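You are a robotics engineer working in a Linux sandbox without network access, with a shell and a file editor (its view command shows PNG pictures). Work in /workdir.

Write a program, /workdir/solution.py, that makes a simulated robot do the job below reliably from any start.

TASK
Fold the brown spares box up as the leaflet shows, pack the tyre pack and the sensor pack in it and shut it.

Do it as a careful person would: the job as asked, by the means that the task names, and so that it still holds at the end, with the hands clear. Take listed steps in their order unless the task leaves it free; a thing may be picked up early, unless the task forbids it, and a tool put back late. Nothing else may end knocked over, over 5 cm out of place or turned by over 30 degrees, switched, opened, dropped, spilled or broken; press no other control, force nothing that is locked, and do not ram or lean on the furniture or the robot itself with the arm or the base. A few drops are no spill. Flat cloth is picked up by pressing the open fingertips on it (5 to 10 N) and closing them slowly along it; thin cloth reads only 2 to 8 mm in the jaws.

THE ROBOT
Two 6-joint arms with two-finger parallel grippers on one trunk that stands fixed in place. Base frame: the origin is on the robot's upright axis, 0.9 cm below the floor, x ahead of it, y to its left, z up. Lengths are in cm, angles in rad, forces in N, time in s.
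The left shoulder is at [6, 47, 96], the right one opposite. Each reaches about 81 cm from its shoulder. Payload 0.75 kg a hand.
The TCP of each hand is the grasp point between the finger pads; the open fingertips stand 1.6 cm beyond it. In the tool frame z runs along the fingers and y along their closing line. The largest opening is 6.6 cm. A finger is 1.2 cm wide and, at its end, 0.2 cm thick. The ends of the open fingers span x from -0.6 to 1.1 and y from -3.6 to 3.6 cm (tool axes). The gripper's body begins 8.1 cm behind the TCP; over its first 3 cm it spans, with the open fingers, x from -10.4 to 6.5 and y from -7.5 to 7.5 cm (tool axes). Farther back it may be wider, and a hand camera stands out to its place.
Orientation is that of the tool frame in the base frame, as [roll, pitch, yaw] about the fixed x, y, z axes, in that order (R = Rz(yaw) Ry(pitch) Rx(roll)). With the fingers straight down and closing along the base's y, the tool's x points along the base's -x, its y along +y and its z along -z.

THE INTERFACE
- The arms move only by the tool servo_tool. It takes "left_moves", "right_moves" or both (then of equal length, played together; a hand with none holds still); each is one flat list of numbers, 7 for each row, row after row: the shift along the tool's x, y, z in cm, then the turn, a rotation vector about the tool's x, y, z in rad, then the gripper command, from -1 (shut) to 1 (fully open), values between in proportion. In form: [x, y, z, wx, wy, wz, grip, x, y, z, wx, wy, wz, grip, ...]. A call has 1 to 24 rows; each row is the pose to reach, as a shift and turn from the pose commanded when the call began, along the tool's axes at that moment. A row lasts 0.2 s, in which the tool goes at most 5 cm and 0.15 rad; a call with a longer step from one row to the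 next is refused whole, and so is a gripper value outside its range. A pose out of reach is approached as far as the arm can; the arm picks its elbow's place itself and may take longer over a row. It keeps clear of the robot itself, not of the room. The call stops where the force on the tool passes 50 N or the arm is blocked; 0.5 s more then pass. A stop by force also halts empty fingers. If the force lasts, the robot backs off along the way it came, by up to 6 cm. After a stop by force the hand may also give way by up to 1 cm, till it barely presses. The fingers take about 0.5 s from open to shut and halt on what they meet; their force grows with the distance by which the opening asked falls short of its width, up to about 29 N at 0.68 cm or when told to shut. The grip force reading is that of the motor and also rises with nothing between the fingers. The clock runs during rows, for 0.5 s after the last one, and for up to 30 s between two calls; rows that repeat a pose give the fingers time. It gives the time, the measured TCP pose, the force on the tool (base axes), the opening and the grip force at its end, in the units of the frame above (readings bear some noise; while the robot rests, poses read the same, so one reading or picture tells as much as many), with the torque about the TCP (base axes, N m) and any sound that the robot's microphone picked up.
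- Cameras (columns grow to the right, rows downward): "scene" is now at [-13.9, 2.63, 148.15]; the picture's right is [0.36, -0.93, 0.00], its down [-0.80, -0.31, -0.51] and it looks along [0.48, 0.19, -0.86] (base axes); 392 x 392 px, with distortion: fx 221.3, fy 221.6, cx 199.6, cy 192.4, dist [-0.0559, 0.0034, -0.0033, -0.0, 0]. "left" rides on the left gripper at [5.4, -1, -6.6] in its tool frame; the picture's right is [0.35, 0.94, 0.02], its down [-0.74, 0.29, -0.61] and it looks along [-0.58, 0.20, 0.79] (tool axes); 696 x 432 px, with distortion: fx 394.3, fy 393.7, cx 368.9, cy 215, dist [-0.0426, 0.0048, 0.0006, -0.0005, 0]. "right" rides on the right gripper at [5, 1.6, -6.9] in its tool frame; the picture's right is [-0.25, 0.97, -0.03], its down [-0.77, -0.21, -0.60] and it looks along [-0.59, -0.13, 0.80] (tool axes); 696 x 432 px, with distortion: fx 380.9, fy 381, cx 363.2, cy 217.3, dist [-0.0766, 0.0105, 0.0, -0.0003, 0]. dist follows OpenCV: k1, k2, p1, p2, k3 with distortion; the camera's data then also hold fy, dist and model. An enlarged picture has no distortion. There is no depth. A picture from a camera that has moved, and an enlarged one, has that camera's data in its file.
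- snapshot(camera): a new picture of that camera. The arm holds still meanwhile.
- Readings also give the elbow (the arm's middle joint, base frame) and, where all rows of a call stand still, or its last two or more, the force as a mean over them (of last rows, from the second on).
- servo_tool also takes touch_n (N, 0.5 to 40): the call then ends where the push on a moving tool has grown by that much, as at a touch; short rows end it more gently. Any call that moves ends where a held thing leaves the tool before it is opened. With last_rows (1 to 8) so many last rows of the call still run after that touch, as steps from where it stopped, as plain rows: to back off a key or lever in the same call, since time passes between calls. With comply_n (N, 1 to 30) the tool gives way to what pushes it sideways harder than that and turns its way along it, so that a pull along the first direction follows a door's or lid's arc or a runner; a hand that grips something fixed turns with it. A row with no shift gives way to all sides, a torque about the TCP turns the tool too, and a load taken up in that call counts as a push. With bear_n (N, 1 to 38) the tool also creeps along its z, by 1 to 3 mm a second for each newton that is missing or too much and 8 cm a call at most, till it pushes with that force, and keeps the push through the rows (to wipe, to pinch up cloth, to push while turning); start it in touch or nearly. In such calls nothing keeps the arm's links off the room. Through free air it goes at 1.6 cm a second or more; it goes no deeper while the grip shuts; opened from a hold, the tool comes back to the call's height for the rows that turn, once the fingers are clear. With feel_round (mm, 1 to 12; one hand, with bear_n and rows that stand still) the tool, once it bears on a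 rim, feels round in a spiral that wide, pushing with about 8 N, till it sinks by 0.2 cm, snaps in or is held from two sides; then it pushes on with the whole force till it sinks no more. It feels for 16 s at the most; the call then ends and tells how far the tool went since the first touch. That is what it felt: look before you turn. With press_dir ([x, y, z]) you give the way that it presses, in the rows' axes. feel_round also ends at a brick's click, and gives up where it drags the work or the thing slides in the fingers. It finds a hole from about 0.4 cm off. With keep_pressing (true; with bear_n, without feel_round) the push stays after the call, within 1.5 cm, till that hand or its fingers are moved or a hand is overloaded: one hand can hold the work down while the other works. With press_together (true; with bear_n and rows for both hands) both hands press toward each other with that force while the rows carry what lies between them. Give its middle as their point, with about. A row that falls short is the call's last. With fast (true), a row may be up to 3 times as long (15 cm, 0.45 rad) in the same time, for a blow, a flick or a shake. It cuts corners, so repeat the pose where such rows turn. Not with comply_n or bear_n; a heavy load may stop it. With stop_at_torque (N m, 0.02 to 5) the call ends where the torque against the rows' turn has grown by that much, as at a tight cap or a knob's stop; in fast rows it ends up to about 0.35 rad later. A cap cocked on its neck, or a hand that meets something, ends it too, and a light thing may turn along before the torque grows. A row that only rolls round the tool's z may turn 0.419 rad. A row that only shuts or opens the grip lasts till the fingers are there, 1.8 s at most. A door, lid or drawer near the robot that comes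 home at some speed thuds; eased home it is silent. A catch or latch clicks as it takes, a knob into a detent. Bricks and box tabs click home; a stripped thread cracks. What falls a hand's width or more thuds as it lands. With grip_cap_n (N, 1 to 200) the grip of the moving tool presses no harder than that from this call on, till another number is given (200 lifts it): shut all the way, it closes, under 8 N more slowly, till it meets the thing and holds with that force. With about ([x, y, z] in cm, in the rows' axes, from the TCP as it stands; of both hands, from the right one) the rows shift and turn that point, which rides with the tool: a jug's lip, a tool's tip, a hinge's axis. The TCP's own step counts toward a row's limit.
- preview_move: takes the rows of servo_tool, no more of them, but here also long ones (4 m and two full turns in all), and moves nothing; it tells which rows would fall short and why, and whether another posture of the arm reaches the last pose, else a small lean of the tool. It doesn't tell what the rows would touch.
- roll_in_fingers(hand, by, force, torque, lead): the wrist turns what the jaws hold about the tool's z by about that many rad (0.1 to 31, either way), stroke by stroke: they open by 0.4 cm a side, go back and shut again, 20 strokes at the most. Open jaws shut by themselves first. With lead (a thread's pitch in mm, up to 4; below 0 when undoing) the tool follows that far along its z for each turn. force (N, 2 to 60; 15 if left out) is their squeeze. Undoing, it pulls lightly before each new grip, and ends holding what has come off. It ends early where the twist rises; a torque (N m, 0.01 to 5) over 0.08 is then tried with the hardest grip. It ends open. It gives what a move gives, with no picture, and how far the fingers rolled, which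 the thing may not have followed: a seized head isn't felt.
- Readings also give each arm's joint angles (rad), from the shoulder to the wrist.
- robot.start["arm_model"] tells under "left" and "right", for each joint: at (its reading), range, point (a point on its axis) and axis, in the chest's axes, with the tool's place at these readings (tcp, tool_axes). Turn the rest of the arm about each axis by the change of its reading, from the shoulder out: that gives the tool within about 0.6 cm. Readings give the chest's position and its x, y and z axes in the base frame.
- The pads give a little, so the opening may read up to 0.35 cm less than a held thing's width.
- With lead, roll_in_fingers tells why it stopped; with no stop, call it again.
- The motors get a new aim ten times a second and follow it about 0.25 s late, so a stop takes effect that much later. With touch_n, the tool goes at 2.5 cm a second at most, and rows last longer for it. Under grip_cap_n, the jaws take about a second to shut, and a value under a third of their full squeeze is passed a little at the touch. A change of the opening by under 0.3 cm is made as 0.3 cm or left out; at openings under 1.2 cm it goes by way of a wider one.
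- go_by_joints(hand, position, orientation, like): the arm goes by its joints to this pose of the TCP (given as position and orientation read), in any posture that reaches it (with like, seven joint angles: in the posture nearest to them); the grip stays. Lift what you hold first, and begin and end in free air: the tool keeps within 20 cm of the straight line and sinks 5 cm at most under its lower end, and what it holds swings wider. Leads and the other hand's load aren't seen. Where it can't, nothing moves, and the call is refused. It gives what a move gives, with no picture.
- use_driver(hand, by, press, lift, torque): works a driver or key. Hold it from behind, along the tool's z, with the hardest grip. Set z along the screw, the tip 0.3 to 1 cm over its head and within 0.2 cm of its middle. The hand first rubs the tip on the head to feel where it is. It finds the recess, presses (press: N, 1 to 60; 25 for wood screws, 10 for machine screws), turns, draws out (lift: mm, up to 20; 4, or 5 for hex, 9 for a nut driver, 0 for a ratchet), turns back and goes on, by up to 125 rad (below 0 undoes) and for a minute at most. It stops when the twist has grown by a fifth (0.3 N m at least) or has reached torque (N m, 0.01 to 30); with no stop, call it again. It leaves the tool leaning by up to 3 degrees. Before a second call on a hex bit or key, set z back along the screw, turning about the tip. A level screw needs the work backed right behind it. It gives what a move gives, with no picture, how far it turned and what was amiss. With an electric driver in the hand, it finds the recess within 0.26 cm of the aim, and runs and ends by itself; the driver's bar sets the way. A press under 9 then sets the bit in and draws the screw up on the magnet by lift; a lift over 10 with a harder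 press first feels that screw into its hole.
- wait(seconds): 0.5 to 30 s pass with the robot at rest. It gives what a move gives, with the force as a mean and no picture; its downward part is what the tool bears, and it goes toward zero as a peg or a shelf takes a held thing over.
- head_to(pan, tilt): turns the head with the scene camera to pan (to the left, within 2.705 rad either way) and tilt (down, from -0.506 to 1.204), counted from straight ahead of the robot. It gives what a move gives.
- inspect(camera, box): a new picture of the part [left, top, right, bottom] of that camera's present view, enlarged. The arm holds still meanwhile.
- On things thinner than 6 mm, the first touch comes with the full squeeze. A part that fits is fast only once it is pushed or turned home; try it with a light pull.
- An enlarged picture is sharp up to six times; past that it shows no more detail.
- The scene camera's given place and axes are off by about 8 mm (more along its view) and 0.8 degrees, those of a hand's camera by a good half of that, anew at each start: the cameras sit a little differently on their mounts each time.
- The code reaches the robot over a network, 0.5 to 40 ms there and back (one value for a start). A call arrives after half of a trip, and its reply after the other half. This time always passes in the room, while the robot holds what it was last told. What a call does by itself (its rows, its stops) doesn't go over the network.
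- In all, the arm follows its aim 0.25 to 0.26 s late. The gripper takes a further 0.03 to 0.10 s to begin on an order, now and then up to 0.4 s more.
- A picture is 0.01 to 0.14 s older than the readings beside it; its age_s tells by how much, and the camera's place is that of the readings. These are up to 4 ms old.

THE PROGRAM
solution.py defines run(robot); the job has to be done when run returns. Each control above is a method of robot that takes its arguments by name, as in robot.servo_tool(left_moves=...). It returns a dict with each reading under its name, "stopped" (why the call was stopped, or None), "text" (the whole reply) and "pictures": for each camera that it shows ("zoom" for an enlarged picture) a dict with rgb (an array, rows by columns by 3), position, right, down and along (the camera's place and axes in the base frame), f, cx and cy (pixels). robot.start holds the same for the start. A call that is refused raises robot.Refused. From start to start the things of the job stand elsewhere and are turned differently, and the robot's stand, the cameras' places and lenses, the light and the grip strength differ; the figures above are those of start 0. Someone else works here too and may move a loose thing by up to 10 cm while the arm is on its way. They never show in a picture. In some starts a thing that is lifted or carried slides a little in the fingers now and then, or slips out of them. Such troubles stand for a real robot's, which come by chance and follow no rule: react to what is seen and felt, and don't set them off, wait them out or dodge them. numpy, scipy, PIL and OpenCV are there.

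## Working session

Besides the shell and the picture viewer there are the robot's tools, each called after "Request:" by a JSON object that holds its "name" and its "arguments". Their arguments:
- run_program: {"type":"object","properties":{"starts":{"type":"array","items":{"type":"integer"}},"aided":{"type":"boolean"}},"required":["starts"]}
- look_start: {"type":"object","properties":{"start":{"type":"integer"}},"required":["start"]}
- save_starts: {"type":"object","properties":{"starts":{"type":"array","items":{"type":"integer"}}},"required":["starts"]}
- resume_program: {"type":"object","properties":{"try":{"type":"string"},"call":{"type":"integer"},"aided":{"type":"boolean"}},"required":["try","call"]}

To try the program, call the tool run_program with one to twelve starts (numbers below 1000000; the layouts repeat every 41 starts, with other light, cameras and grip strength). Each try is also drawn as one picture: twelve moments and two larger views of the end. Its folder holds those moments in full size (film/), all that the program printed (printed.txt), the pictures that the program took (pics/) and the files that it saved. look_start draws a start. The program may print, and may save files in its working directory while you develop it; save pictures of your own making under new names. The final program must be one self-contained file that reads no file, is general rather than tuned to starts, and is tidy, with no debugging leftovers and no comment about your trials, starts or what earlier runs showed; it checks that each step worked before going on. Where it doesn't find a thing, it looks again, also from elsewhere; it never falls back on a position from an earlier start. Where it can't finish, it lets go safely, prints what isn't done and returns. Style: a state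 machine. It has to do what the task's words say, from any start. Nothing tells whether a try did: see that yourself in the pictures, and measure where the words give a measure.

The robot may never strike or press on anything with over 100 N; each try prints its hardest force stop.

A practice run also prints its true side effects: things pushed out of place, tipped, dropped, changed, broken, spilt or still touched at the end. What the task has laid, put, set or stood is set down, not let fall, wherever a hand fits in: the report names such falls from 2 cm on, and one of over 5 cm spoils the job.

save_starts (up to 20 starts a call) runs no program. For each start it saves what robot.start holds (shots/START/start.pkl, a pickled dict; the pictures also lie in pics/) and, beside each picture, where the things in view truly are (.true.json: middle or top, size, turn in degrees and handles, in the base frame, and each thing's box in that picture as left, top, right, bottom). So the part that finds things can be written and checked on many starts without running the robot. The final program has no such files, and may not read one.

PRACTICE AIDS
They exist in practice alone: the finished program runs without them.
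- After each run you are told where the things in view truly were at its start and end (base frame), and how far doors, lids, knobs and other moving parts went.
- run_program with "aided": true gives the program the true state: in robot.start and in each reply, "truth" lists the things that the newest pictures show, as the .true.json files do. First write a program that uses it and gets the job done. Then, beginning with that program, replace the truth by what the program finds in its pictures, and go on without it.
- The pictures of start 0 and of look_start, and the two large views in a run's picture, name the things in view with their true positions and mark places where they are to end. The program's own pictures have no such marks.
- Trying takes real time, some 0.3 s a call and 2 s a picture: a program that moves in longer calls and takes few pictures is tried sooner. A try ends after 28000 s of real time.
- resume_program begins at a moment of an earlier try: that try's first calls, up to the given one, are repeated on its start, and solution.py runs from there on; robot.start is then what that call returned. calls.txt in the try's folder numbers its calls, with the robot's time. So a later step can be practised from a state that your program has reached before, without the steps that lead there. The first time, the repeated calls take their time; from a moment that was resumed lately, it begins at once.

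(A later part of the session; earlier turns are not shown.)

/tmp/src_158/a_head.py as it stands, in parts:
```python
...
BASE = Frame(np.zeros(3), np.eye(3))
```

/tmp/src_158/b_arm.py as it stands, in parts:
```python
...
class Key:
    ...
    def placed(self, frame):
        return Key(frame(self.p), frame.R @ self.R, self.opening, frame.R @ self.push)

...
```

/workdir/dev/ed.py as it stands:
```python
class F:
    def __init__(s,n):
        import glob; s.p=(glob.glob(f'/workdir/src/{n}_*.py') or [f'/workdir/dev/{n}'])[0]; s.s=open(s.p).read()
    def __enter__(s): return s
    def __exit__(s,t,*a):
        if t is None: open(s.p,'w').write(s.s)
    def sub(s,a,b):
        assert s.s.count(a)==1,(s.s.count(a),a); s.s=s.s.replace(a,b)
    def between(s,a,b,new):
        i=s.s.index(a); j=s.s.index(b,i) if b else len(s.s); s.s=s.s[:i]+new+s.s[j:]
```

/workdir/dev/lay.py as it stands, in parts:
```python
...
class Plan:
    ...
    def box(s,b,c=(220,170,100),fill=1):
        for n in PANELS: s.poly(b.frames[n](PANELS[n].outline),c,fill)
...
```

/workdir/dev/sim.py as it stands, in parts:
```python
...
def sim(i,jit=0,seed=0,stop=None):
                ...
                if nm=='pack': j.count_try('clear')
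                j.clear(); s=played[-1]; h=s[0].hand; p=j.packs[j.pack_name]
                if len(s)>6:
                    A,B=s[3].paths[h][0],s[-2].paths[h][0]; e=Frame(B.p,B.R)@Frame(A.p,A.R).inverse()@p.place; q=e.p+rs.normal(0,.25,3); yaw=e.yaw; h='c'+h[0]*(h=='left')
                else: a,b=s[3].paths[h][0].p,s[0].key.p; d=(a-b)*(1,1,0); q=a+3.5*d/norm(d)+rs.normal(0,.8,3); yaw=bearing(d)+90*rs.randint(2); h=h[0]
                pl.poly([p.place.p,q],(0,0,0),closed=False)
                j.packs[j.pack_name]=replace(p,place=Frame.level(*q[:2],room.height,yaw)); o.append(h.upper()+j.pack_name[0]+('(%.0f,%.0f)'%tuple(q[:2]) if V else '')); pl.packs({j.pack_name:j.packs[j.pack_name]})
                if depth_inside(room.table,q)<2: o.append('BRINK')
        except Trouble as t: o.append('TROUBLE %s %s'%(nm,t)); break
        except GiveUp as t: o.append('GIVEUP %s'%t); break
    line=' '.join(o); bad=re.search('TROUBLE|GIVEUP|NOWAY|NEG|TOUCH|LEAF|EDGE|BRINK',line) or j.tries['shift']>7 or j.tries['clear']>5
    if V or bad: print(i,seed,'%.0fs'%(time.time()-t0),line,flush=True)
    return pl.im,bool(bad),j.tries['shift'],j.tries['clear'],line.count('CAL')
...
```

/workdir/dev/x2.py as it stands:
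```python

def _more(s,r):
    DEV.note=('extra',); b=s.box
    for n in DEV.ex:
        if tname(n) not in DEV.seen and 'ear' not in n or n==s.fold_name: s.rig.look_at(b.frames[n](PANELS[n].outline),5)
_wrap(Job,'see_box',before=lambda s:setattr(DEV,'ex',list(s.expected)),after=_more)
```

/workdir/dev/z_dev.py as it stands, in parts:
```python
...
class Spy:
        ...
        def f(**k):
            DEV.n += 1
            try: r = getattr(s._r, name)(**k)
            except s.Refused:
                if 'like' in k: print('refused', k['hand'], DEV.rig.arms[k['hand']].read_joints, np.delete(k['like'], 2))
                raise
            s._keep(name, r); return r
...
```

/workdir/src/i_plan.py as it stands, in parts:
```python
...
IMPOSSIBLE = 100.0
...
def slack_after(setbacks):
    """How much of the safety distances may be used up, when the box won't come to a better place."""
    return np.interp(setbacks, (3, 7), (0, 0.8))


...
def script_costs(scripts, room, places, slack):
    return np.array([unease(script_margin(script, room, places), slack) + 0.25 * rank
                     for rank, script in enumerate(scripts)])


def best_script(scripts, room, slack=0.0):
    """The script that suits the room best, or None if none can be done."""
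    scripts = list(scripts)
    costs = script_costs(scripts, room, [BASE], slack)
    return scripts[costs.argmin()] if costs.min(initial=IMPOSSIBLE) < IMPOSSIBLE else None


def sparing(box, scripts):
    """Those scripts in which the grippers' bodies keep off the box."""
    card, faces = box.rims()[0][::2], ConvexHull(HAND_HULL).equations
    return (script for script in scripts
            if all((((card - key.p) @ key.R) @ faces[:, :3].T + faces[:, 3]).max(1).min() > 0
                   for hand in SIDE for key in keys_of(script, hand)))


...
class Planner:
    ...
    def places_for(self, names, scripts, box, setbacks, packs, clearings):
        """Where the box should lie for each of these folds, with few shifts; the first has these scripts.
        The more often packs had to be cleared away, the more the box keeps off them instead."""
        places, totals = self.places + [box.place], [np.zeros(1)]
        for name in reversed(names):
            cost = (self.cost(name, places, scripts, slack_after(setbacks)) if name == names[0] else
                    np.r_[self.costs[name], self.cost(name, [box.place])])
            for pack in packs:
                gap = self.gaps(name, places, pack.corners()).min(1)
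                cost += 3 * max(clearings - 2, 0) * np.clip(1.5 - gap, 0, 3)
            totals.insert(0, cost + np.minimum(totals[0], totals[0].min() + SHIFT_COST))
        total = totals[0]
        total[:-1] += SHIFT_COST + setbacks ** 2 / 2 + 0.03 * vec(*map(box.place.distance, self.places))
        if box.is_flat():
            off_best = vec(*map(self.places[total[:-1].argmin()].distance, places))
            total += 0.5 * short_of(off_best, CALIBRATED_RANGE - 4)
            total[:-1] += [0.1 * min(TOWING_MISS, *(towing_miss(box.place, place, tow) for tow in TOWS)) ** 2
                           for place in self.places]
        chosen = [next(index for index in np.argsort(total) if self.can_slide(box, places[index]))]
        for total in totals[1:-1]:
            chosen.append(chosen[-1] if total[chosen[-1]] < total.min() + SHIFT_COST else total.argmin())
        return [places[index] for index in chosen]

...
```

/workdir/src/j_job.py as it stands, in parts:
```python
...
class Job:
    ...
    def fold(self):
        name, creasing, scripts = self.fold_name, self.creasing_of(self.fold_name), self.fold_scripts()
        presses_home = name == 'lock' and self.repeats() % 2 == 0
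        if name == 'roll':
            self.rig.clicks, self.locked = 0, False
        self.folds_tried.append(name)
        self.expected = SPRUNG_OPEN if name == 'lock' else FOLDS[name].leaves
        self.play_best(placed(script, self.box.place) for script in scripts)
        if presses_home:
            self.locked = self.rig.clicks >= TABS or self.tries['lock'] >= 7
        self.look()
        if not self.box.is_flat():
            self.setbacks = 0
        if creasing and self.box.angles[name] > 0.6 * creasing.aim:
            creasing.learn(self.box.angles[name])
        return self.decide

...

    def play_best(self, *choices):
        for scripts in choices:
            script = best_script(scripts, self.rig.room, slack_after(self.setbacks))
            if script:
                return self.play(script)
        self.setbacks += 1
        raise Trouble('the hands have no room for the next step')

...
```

```bash
cd /workdir && sed -n 1,330p src/h_scripts.py
```

```text
# ---------------------------------------------------------------- the hand work, in the box frame

HOVER = 10.0
UNMOVED = Check('check_box_unmoved')


def finger(point, R, opening, toward, push=(0, 0, 0)):
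    """The key pose that has the finger on the `toward` side of the jaws at this point."""
    return Key(vec(*point) - np.sign(R[:, 1] @ toward) * R[:, 1] * opening / 2, R, opening, vec(*push))


def frontward(angle):
    return vec(0, -cosd(angle), sind(angle))


def backward(angle):
    return vec(0, cosd(angle), sind(angle))


def come_down(hand, key):
    """To a key pose from above, the last bit slowly; its push begins once the hand is there."""
    return [Fly(hand, key.raised_to(HOVER)),
            move(hand, key.raised_to(key.p[2] + 1.3), stride=2, still_rows=0),
            move(hand, key.opened(key.opening), key, stride=0.6)]


def go_up(hand, key):
    return [move(hand, key.opened(key.opening), key.raised_to(HOVER), stride=2)]


def hold_key(hand, across, along, tilt, force, heading=80, opening=0.0, bank=0):
    """Fingertips that press the card onto the table."""
    R = attitude(-heading * SIDE[hand], tilt, bank)
    return Key(vec(across, along, CARD + tip_drop(R)), R, opening, -force * EZ)


def braced(hand, keys, hold, **manner):
    """A move whose level push the other hand meets, so that the card under it doesn't slide."""
    keys = list(keys)
    return Move({hand: keys, OTHER[hand]: [hold.pushing(*-0.6 * key.push[:2], hold.push[2])
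                                           for key in keys]}, **manner)


def sprung_back(angle):
    """About where a fresh crease comes to rest after it was folded this far."""
    return 0.58 * (angle - 15)


def lid_scripts(angles, repeats=0, top=70, dwell=4, first_lift=28, force=6.5):
    """Raises the lid by the flap's edge, where the long lever lets a finger's friction suffice.

    With the lid raised, the jaws can get round every other panel. A slip tends to leave the flap
    a little raised, so a repeat slants the finger to scoop it up.
    """
    edge = LID_LENGTH * backward(angles['lid']) + FLAP_WIDTH * backward(angles['lid'] + angles['flap'])
    length, flat = norm(edge), bearing(edge[1:]) < 4.5
    now = sprung_back(first_lift) if flat else bearing(edge[1:])

    def at(point, lean, push=(0, 0, 0), opening=FULL_OPENING):
        return finger(vec(0, LID_HINGE, 0) + point, attitude(0, 0, -lean), opening, EY, push)

    def beyond(gap, height, lean, push=(0, 0, 0)):
        return at((0, length + gap, height), lean, push)

    def under_edge(angle, lean):
        below = min(1.4, length * sind(angle) - 0.3)
        return at(length * backward(angle) - below * vec(0, sind(lean) / cosd(lean), 1), lean, (0, -1.5, 0.5),
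                  np.interp(angle, (15, 40), (FULL_OPENING, 2.5)))

    def off_the_table(hold, lean, rolling):
        seating = [beyond(0, 0, lean, (0, -part * force, -down))
                   for part, down in ((0.4, 3), (0.8, 3), (0.6, 8), (1.2, 7), (1.2, 7))]
        arc = [at((length - 0.015 * angle) * backward(angle) + 0.05 * EZ, lean - rolling * angle,
                  -force * backward(angle)) for angle in np.linspace(0, first_lift, 15)]
        return [move('left', beyond(0.6, 1, lean), stride=2, still_rows=0),
                move('left', beyond(0.5, 0.05, lean), beyond(0.5, 0.05, lean, (0, 0, -10)), stride=0.3),
                braced('left', seating, hold, on_surface=True, still_rows=0),
                braced('left', [*arc, beyond(1, 10, lean - 9)], hold, stride=1, still_rows=0)]

    for tilt, scoop in itertools.product((30, 40), (36, 28, 20) if repeats % 2 else (0,)):
        hold, lean, steep = hold_key('right', 0, 11.3, tilt, 20, 90), max(scoop, 9), max(scoop, 20)
        yield [*come_down('right', hold),
               Fly('left', beyond(0.6, HOVER, lean) if flat else beyond(1.5, HOVER + 3, steep)), UNMOVED,
               *(off_the_table(hold, lean, 0 if scoop else 0.8) if flat else ()),
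               move('left', beyond(1, 8, steep), beyond(1, max(length * sind(now) - 2, 0.4), steep),
                    *(under_edge(angle, steep) for angle in np.linspace(now - 2, top, 12)), dwell=dwell),
               move('left', *(under_edge(angle, steep) for angle in np.linspace(top, sprung_back(top), 4)),
                    beyond(2, HOVER, steep), beyond(2, HOVER + 7, 9), stride=2),
               *go_up('right', hold)]


def on_lid(wall, lid, reach, inside=0.0):
    """A point `reach` along the lid and `inside` off its middle, for the back wall's and lid's angles."""
    return (vec(0, HALF_BASE, CARD / 2) + WALL_HEIGHT * backward(wall)
            + reach * backward(wall + lid) + inside * backward(wall + lid + 90))


def jaws_on(hand, point, angle, opening=0.0, back=0.0, skew=0):
    """Jaws round a panel that rises by the angle toward the hand's end of the blank, clear of the table."""
    p = point + back * vec(0, SIDE[hand] * cosd(angle), sind(angle))
    p[2] = max(p[2], 0.6 + 0.42 * opening)
    slope = max(angle, 47 + 1.7 * opening - 4.8 * p[2])
    return Key(p, attitude(0, skew, SIDE[hand] * (slope - 90)), opening)


def go_round(hand, point, angle, depth, skew=0):
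    """Brings the open jaws over a raised panel's edge, to a point that lies `depth` within it."""
    outside = jaws_on(hand, point, angle, 4.5, depth + 2, skew)
    above = outside.raised_to(max(outside.p[2] + 2, HOVER))
    return [Fly(hand, above), move(hand, above, above, outside, jaws_on(hand, point, angle, 4.5, 0, skew))]


def on_lid_end(pitch, skew, opening=0.0, back=0.0):
    return jaws_on('left', on_lid(0, pitch, LID_LENGTH - 2), pitch, opening, back, skew)


def take_lid(lid, pitch, skew):
    return [*go_round('left', on_lid(0, lid, LID_LENGTH - 2), lid, FLAP_WIDTH + 2, skew),
            move('left', on_lid_end(pitch, skew, 1.3), on_lid_end(pitch, skew), still_rows=3)]


def leave_lid(pitch, skew):
    return [move('left', *[on_lid_end(pitch, skew, 4)] * 3, on_lid_end(pitch, skew, 4, FLAP_WIDTH + 5))]


def tipping_script(hold, lid, pivot, axis, top, pitch=27, skew=0, force=0):
    """Breaks the crease of a panel that the right hand holds flat: the left turns the rest, by the lid."""
    def tipped(angle):
        return on_lid_end(pitch, skew).placed(Frame.hinged(pivot + CARD / 2 * EZ, axis, angle))

    eased = sprung_back(top) + 8
    return [*come_down('right', hold), UNMOVED, *take_lid(lid, pitch, skew),
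            move('left', *(tipped(part * top).pushing(0, 0, -part * force) for part in np.linspace(0, 1, 12)),
                 dwell=4),
            move('left', *map(tipped, np.linspace(top, eased, 4))), *go_up('right', hold),
            move('left', *map(tipped, np.linspace(eased, 0, 6)), still_rows=0), *leave_lid(pitch, skew)]


def side_lift_scripts(side, angles):
    s = ACROSS[side]
    for along, skew, heading, tilt in itertools.product((-4, 4), (0, 18 * s), (90, 75, 105), (30, 42)):
        hold = hold_key('right', 11.4 * s, along, tilt, 18, heading, bank=10 * s)
        yield tipping_script(hold, angles['lid'], HALF_BASE * s * EX, s * EY, 63, skew=skew, force=5)


def front_lift_scripts(angles):
    for pitch in (27, 20):
        yield tipping_script(hold_key('right', 0, -11.7, 35, 18, 90), angles['lid'], -HALF_BASE * EY, EX,
                             45, pitch)


def press_lid(hand, hold, lid):
    """The steps that press the raised lid flat, and those that let it up again."""
    arc = [replace(hold.opened(hold.opening), p=Frame.hinged(LID_HINGE * EY, EX, angle)(hold.p))
           for angle in np.linspace(lid + 20, 0, 5)]
    return ([Fly(hand, arc[0].raised_to(HOVER)), UNMOVED, move(hand, *arc, hold)],
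            [move(hand, *arc[::-1], arc[0].raised_to(HOVER))])


def crease_moves(hand, hold, s, hinge, along, twist, tilt, width, now, top, dwell):
    """Folds a raised panel over a crease that runs along v, with the pad of the outer finger."""
    h = SIDE[hand]
    R = attitude(-h * (90 - s * twist), tilt, -s * h * (5 + twist / 4))

    def at(out, up, inward=0.0, lift=0.0):
        return finger((s * (hinge + out), along, up + tip_drop(R)), R, FULL_OPENING, s * EX,
                      (-s * inward, 0, lift))

    def on_face(angle, push):
        out, up = vec(cosd(angle), sind(angle)) * (width if angle < 90 else width - 1.35)
        up = max(0.25 + up - 0.15 * cosd(angle) - 1.35 * (angle < 90), 0.35)
        return at(out + 0.15 * sind(angle), up, push * sind(max(angle, 90)), push * cosd(max(angle, 60)))

    def beside(angle):
        return at(width * cosd(angle) + 2.2, max(width * sind(angle) - 1.35, 0.4))

    rest = sprung_back(top)
    return [Fly(hand, beside(now).raised_to(HOVER + 3)),
            move(hand, beside(now).raised_to(HOVER), beside(now)),
            braced(hand, (on_face(angle, np.interp(angle, (20, 40, 125, 135), (6, 3.5, 3.5, 6.5)))
                          for angle in (now, *np.linspace(now, top, 20))), hold, dwell=dwell),
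            move(hand, *(on_face(angle, 2) for angle in np.linspace(top, rest, 5)),
                 beside(rest), beside(rest).raised_to(HOVER))]


def side_scripts(side, angles, top=152, dwell=12):
    s = ACROSS[side]
    for twist, tilt, hand in itertools.product((0, 12, 24), (33, 42), ('right', 'left')):
        hold = hold_key(OTHER[hand], -4 * s, -1.5 * SIDE[hand], 32, 21, 90)
        yield [*come_down(OTHER[hand], hold), UNMOVED,
               *crease_moves(hand, hold, s, HALF_BASE, 2.5 * SIDE[hand], twist, tilt, SIDE_HEIGHT,
                             angles[f'{side} side'], top, dwell),
               *go_up(OTHER[hand], hold)]


def wing_lift_scripts(side, angles, top=65):
    """For a wing that has stayed flat: the left jaws take it by its faces and turn it up."""
    s, lid = ACROSS[side], angles['lid']

    def on_wing(pitch):
        return on_lid(0, pitch, LID_LENGTH - 4) + s * (HALF_LID + 2.4) * EX

    def turned(pitch, angle, opening=0.0, back=0.0):
        return jaws_on('left', on_wing(pitch), pitch, opening, back).placed(
            Frame.hinged(on_lid(0, pitch, 0) + s * HALF_LID * EX, -s * backward(pitch), angle))

    for pitch in (36, 44, 30):
        yield held_by_front([
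            *go_round('left', on_wing(lid), lid, 3),
            move('left', turned(pitch, 0, 4.5), turned(pitch, 0, 1.3), turned(pitch, 0), still_rows=3),
            move('left', *(turned(pitch, angle) for angle in np.linspace(0, top, 12)), dwell=4),
            move('left', *[turned(pitch, top / 2, 3)] * 3, turned(pitch, top / 2, 3, 12))])


def wing_scripts(side, angles, top=158, dwell=8):
    s = ACROSS[side]
    for twist, (tilt, hold_tilt) in itertools.product((0, 12, 24), ((32, 31), (24, 40))):
        hold = hold_key('right', -4 * s, 17, hold_tilt, 22)
        down, up = press_lid('right', hold, angles['lid'])
        yield [*down, *crease_moves('left', hold, s, HALF_LID, 22, twist, tilt, WING_WIDTH,
                                    angles[f'{side} wing'], top, dwell), *up]


def led_by_flap(angles, way, dwell, way_back, pull=7):
    """The left jaws clamp the flap by its faces and lead it through angles of back wall, lid and flap.

    They pull along the lid, so that the back wall rises rather than the lid's softer crease folds.
    """
    def on_flap(wall, lid, flap):
        return on_lid(wall, lid, LID_LENGTH) + 1.2 * backward(wall + lid + flap), wall + lid + flap

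    def clamping(station, opening=0.0, back=0.0):
        return jaws_on('left', *on_flap(*station), opening, back)

    def leading(*stations):
        return [clamping(station).pushing(*pull * backward(station[:2].sum()))
                for a, b in zip(stations, stations[1:]) for station in np.linspace(a, b, 7)[1:]]

    now, rest = [angles[name] for name in ('back wall', 'lid', 'flap')], way_back[-1]
    return [*go_round('left', *on_flap(*now), FLAP_WIDTH - 1),
            move('left', clamping(now, 2.5), clamping(now, 1.3), clamping(now), still_rows=3),
            move('left', *leading(now, *way), dwell=dwell),
            move('left', *leading(way[-1], *way_back), clamping(rest), clamping(rest),
                 *[clamping(rest, 3.5)] * 3, clamping(rest, 3.5, 6))]


def back_lift_scripts(angles, dwell=12):
    hold, flap = hold_key('right', 0, 1, 0, 20, 0, bank=15), angles['flap']
    for top in (72, 65):
        yield [*come_down('right', hold), UNMOVED,
               *led_by_flap(angles, [(top, 22, flap / 4)], dwell, [(sprung_back(top), 26, 0.7 * flap)]),
               *go_up('right', hold)]


def flap_scripts(angles, top=114, dwell=0.5):
    rest = sprung_back(top)
    yield held_by_front(led_by_flap(angles, [(18, 8, angles['flap'] + 40), (18, 8, top)], dwell,
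                                    [(20, 12, rest + 20), (22, 20, rest)]))


def ear_scripts(side, end, angles, top=150, dwell=8):
    """A finger swings an ear in, round the standing side's end.

    It leans so that its tip always leads: a push higher up would tip the side and jam the ear.
    """
    s, e, side_angle = ACROSS[side], ALONG[end], angles[f'{side} side']
    hand = 'left' if end == 'back' else 'right'
    inward = vec(-s * sind(side_angle), 0, cosd(side_angle))
    hinge = vec(s * (HALF_BASE + cosd(side_angle)), e * EAR_HINGE, 0.2 + sind(side_angle))
    start = min(angles[f'{side} {end} ear'], 75) - 12
    for twist, (tilt, hold_tilt, hold_along) in itertools.product((0, 12, 24), ((35, 34, 2.7), (41, 41, 1))):
        def at(angle, gap, opening, force=0.0):
            behind = sind(angle) * e * EY - cosd(angle) * inward
            lead = np.interp(angle, (50, 100, 125, 150), (8 + twist / 4, 0, -12, -27))
            return finger(hinge + 5 * (cosd(angle) * e * EY + sind(angle) * inward) + gap * behind,
                          attitude(-e * (90 - s * twist), tilt, -s * e * lead), opening, s * EX,
                          -force * behind)

        hold, first = hold_key(OTHER[hand], 0, -hold_along * e, hold_tilt, 15), at(start, 0.8, 5)
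        moves = [Fly(hand, first.raised_to(HOVER)), UNMOVED,
                 move(hand, first.raised_to(8), first.raised_to(7), first, still_rows=0),
                 move(hand, *(at(angle, 0.4, np.interp(angle, (60, 90, 105, 125), (5, 2.5, 2.5, 0)), 1.2)
                              for angle in np.linspace(start, top, 16)), dwell=dwell),
                 move(hand, *(at(angle, 0.8, 0) for angle in np.linspace(top - 10, 60, 6)),
                      at(60, 1, 0).raised_to(HOVER))]
        if end == 'back' and angles['front wall'] > 60:
            yield held_by_front(moves)
        else:
            yield [*come_down(OTHER[hand], hold), *moves, *go_up(OTHER[hand], hold)]


def on_front(wall, top_crease, inner_crease, reach, gap=0.0):
    """A point on the inner wall, `gap` off its outer face, for these angles of the front's creases."""
    inner = wall + top_crease + inner_crease
    return (vec(0, -HALF_BASE, CARD / 2) + WALL_HEIGHT * frontward(wall)
            + WALL_TOP * frontward(wall + top_crease) + reach * frontward(inner)
            + gap * frontward(inner - 90))


def on_front_wall(wall, reach, gap=0.0):
    return vec(0, -HALF_BASE, CARD / 2) + reach * frontward(wall) + gap * frontward(wall - 90)


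def front_finger(point, push=(0, 0, 0), lean=8, opening=FULL_OPENING):
    """Jaws that close along v, with the finger nearer the front at this point."""
    return finger(point, attitude(0, 0, lean), opening, -EY, push)


def spanning(front, back, push=(0, 0, 0)):
    """Jaws that close along v, with a fingertip at each of two points."""
    span = vec(*back) - front
    return front_finger(front, push, bearing(span[1:]), norm(span))


def front_scripts(angles, wall_top=68, top=106):
    """Clamps the inner wall and the narrow wall top in the jaws, and breaks the two creases below them.

    The first hold stays well short of the wall top's crease. Bent square and pressed on the table,
    the front wall then stops the fingertips just at it, for the second hold.
    """
    def on_top(wall, fold, short=0.45):
        return on_front_wall(wall, WALL_HEIGHT) + short * frontward(wall + fold), wall + fold

    def first(wall, fold, opening=0.0):
        return jaws_on('right', *on_top(wall, fold), opening)

    def second(wall, fold, opening=0.0, short=0.25):
        return Key(on_top(wall, fold, short)[0], attitude(0, 0, 90 - wall - fold), opening)

    def bending(clamp, *stations):
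```

```bash
cd /workdir && cat > /tmp/e.py <<'E'
import sys; sys.path.insert(0,'dev')
from ed import F
with F('i') as f:
    f.sub("3 * max(clearings - 2, 0) * np.clip(1.5 - gap, 0, 3)","2 * max(clearings - 2, 0) * np.clip(0.5 - gap, 0, 3)")
    f.between("def best_script(","def sparing",'''def best_script(scripts, room, place=BASE, slack=0.0):
    """The script that suits the room best with its frame at this place, or None if none can be done."""
    scripts = list(scripts)
    costs = script_costs(scripts, room, [place], slack)
    return placed(scripts[costs.argmin()], place) if costs.min(initial=IMPOSSIBLE) < IMPOSSIBLE else None


''')
with F('j') as f:
    f.sub("self.play_best(placed(script, self.box.place) for script in scripts)","self.play_best(scripts, place=self.box.place)")
    f.sub("def play_best(self, *choices):","def play_best(self, *choices, place=BASE):")
    f.sub("best_script(scripts, self.rig.room, slack_after(self.setbacks))","best_script(scripts, self.rig.room, place, slack_after(self.setbacks))")
with F('sim.py') as f:
    f.sub("except Trouble as t: o.append('TROUBLE %s %s'%(nm,t)); break","""except Trouble as t:
            o.append('TROUBLE %s'%nm); j.look=lambda:None; j.tries['recover']+=1
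            if j.tries['recover']>8: o.append('GIVEUP'); break""")
E
python3 /tmp/e.py; grep -n "best_script\|play_best" dev/*.py | head; grep -n "^def placed" -A14 src/*; dev/mk dev >/dev/null; OMP_NUM_THREADS=1 python3 dev/sim.py "[29]" 0 "range(12)" v | grep -v "The box"
```

```text
src/f_rig.py:51:def placed(script, frame):
src/f_rig.py-52-    """A script whose key poses are given in a frame, taken to that frame's parent."""
src/f_rig.py-53-    return [Fly(step.hand, step.key.placed(frame)) if isinstance(step, Fly) else
src/f_rig.py-54-            replace(step, paths={hand: [key.placed(frame) for key in path]
src/f_rig.py-55-                                 for hand, path in step.paths.items()}) for step in script]
src/f_rig.py-56-
src/f_rig.py-57-
src/f_rig.py-58-def parked(hand):
src/f_rig.py-59-    return Key(vec(31, 50 * SIDE[hand], 98), attitude(0, 0))
src/f_rig.py-60-
src/f_rig.py-61-
src/f_rig.py-62-class Rig:
src/f_rig.py-63-    """The robot, with its arms and its cameras corrected as far as they are calibrated."""
src/f_rig.py-64-
src/f_rig.py-65-    def __init__(self, robot):
29 0 48s CAL Ct(53,-23) Rs(47,-7) Cs(62,-16) [38 -2 12]lt [38 -2 12]rt CAL l [40 -6 -6] Ct(53,-24) [44 10 0] fs [40 -6 6] fwl P P
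29 1 56s M(46,-14) CAL Cs(49,-25) Rt(46,-8) Ct(61,-17) [38 -2 12]lt [38 -2 12]rt CAL l [39 -4 -6] [39 -4 -6] fsl Cs(51,-25) [44 10 0] fs [40 -6 6] fwl [40 -6 0] nw Cs(50,-25) Cs(52,-23) TOUCHs1 [36 2 6] l P P
29 2 57s CAL Ct(53,-22) Rs(46,-9) Cs(61,-14) [38 -2 12]lt [38 -2 12]rt [38 -6 12]rt Ct(51,-23) Ct(50,-24) Ct(51,-23) Ct(49,-24) TOUCHt2 [39 -2 -6]rb CAL l [44 10 0] [44 10 0]lb fs [38 -2 6]rb [38 -2 6] fwl [40 -6 0] l TOUCHt1 [36 2 6] l P P
29 3 59s CAL Cs(49,-25) Rt(45,-7) Ct(62,-17) [38 -2 12]lt [38 -2 12]rt CAL l [39 -2 -6] [39 -2 -6] [39 -2 -6] [39 -2 -6] nsl [40 8 12] fs [39 -2 12] fwl [40 -6 0] f [40 -6 0] l Cs(57,-8) TOUCHs1 [36 2 6] l P P
29 5 50s CAL Cs(52,-22) Rt(44,-8) Ct(62,-17) [38 -2 12]lt [38 -2 12]rt CAL l [40 -4 -6] nsl [40 8 12] fs [40 -6 6] f Cs(57,-8) Cs(58,-8) [36 2 6] l P P
29 4 58s CAL Ct(53,-23) Rs(48,-9) Cs(61,-16) [38 -2 12]lt [38 -2 12]rt [38 -4 12]rt [38 -6 12]rb Ct(49,-25) TOUCHt1 [38 -2 12]rb CAL TOUCHt0 TOUCHt0 [39 -4 -6] fsl [44 10 0] fs [38 -2 6] fwl [40 -6 0] nw Ct(53,-23) TOUCHt0 [36 2 6] l P P
29 7 51s M(46,-19) CAL Cs(53,-22) Rt(46,-10) Ct(63,-15) [38 -2 12]lt [38 -2 12]rt CAL l [39 -4 -6] fsl [40 8 12] fs [40 -6 6] f Cs(56,-8) Cs(52,-22) TOUCHs1 [36 2 6] l P P
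29 6 53s M(37,-9) CAL Ct(53,-21) Rs(44,-10) Cs(63,-16) [38 -2 12]lt [38 -2 12]rt CAL l [40 -4 -6] [40 -4 -6] nsl [40 8 12] fs [40 -6 6] f [40 -6 0] nw Ct(51,-23) Ct(52,-23) TOUCHt1 [36 2 6] l P P
29 9 60s CAL Cs(52,-23) Rt(47,-12) Ct(62,-15) [38 -2 12]lt [38 -2 12]rt CAL l [40 -6 -6] Rs(54,-20) Rs(54,-16) Rs(54,-20) TOUCHs1 [44 10 0] [44 10 0] fs [40 -6 6]rb [40 -6 6] fwl TOUCHs0 [40 -6 0] fbe TOUCHs0 [36 2 6] l P P
29 8 61s M(38,-6) CAL Ct(52,-22) Rs(46,-7) Cs(61,-17) [38 -2 12]lt [38 -2 12]rt [38 -2 12]rt [38 -2 12]rb CAL l Ct(50,-25) [39 -4 -6] [39 -4 -6] fsl NEG:near side lift:-0.4 [44 10 0] [44 10 0] fs [38 -2 6] fwl [40 -6 0] nw TOUCHt1 [36 2 6] l P P
29 10 50s CAL Ct(53,-21) Rs(44,-8) Cs(61,-14) [38 -2 12]lt [38 -4 12]rt Ct(51,-24) Ct(53,-23) TOUCHt1 [39 -4 -6]rb CAL TOUCHt0 [40 -6 -6] fsl [40 8 12] fs [40 -6 6] f [40 -6 0] nw TOUCHt1 [36 2 6] l P P
29 11 54s M(38,-7) CAL Cs(52,-23) Rt(48,-10) Ct(62,-17) [38 -2 12]lt [38 -2 12]rt Cs(51,-24) Cs(49,-25) Cs(51,-25) CAL TOUCHs1 TOUCHs1 [39 -4 -6] fsl [40 8 12] fs [40 -6 6] f [40 -6 0] nw TOUCHs1 [36 2 6] l P P
n 12 bad, shifts, clears, cals [0.83 8.25 5.17 2.  ]
```

```bash
cd /workdir && cat dev/mk; cat dev/rs; cat dev/L.py | head -30; dev/rs - - "" x2.py; (OMP_NUM_THREADS=1 nohup python3 dev/sim.py "range(38)" 0 "[0,1]" > /tmp/sim_all.txt 2>&1 &)
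```

```text
#!/bin/bash
# mk: final program; mk dev [extra files]: with the development wrapper
cd /workdir; cat src/[a-y]_*.py > solution.py
if [ "$1" = dev ]; then shift; cd dev; cat z_dev.py "$@" >> ../solution.py; fi
python3 -c "compile(open('/workdir/solution.py').read(),'s','exec')"
#!/usr/bin/env python3
# rs run call 'python settings' [extra files]: a dev build that goes on from a saved state (run '-' for none)
import sys,glob,pickle,subprocess
run,call,code,*extra=sys.argv[1:]
subprocess.run(['/workdir/dev/mk','dev',*extra])
with open('/workdir/solution.py','a') as f:
    if run!='-':
        d=glob.glob(f'/workdir/runs/{run}*')[0]; g=glob.glob(f'/tmp/data/{run}*.st') or [d+'/states.pkl']; S=pickle.load(open(g[0],'rb'))
        f.write(f'\nDEV.resume={S[int(call)]!r}\nDEV.n={call}\n'); print(d)
    f.write('\n'+code+'\n')
# loads the program's sources for offline work
import sys,glob,pickle,json,os,time,types
sys.path.insert(0,'/workdir/dev')
from u import load,sheet
for _f in sorted(glob.glob('/workdir/src/[a-y]_*.py')): exec(compile(open(_f).read(),_f,'exec'))
np.set_printoptions(precision=2,suppress=True,linewidth=170)
if os.path.exists('/tmp/a.png'): os.remove('/tmp/a.png')
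def draw(pic,*sets,scale=1):
    im=np.clip(pic.rgb*(1-.3*pic.covered[...,None]*vec(0,1,1)),0,255).astype(np.uint8); im=cv2.resize(im,None,fx=scale,fy=scale,interpolation=cv2.INTER_CUBIC)
    for P,c in zip(sets,[(255,0,0),(0,0,255),(255,255,0),(0,255,255),(255,0,255)]):
        for x in pic.project(P): cv2.circle(im,tuple(np.clip(((x+.5)*scale-.5)*8,-9999,99999).round().astype(int).tolist()),7,c,-1,cv2.LINE_AA,3)
    return im
def truth(i):
    T={}
    for f in glob.glob(f'/workdir/shots/{i}/pics/*.true.json'):
        for t in json.load(open(f))['things']: T[t['name']]=t
    return T
def tplace(t,dz=None): return Frame.level(*t['centre'][:2],t['foot_top_z'][0],t['yaw'])
def logs(pat):
    for f in sorted(glob.glob(f'/tmp/data/{pat}*.pkl')):
        L=pickle.load(open(f,'rb'))
        for e in L:
            e['cam'],p=list(e['pics'].items())[0]; p['rgb']=cv2.imdecode(p['rgb'],1); e['pic']=p; e['note']=e['note'] or ('',)
        yield os.path.basename(f)[:-4],L
class DEV: T={}; seen=[]
_s=open('/workdir/dev/z_dev.py').read(); exec(_s[_s.index('def true_place'):_s.index('_run =')])
def tp(e): DEV.T=e['T']; DEV.seen=e['seen']; return true_place()
def fake(e,cal=False):
    r=dict(e['readings']); r['pictures']={e['cam']:e['pic']}
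    rig=Rig(types.SimpleNamespace(start=r,snapshot=lambda **k:r,Refused=KeyError))
```

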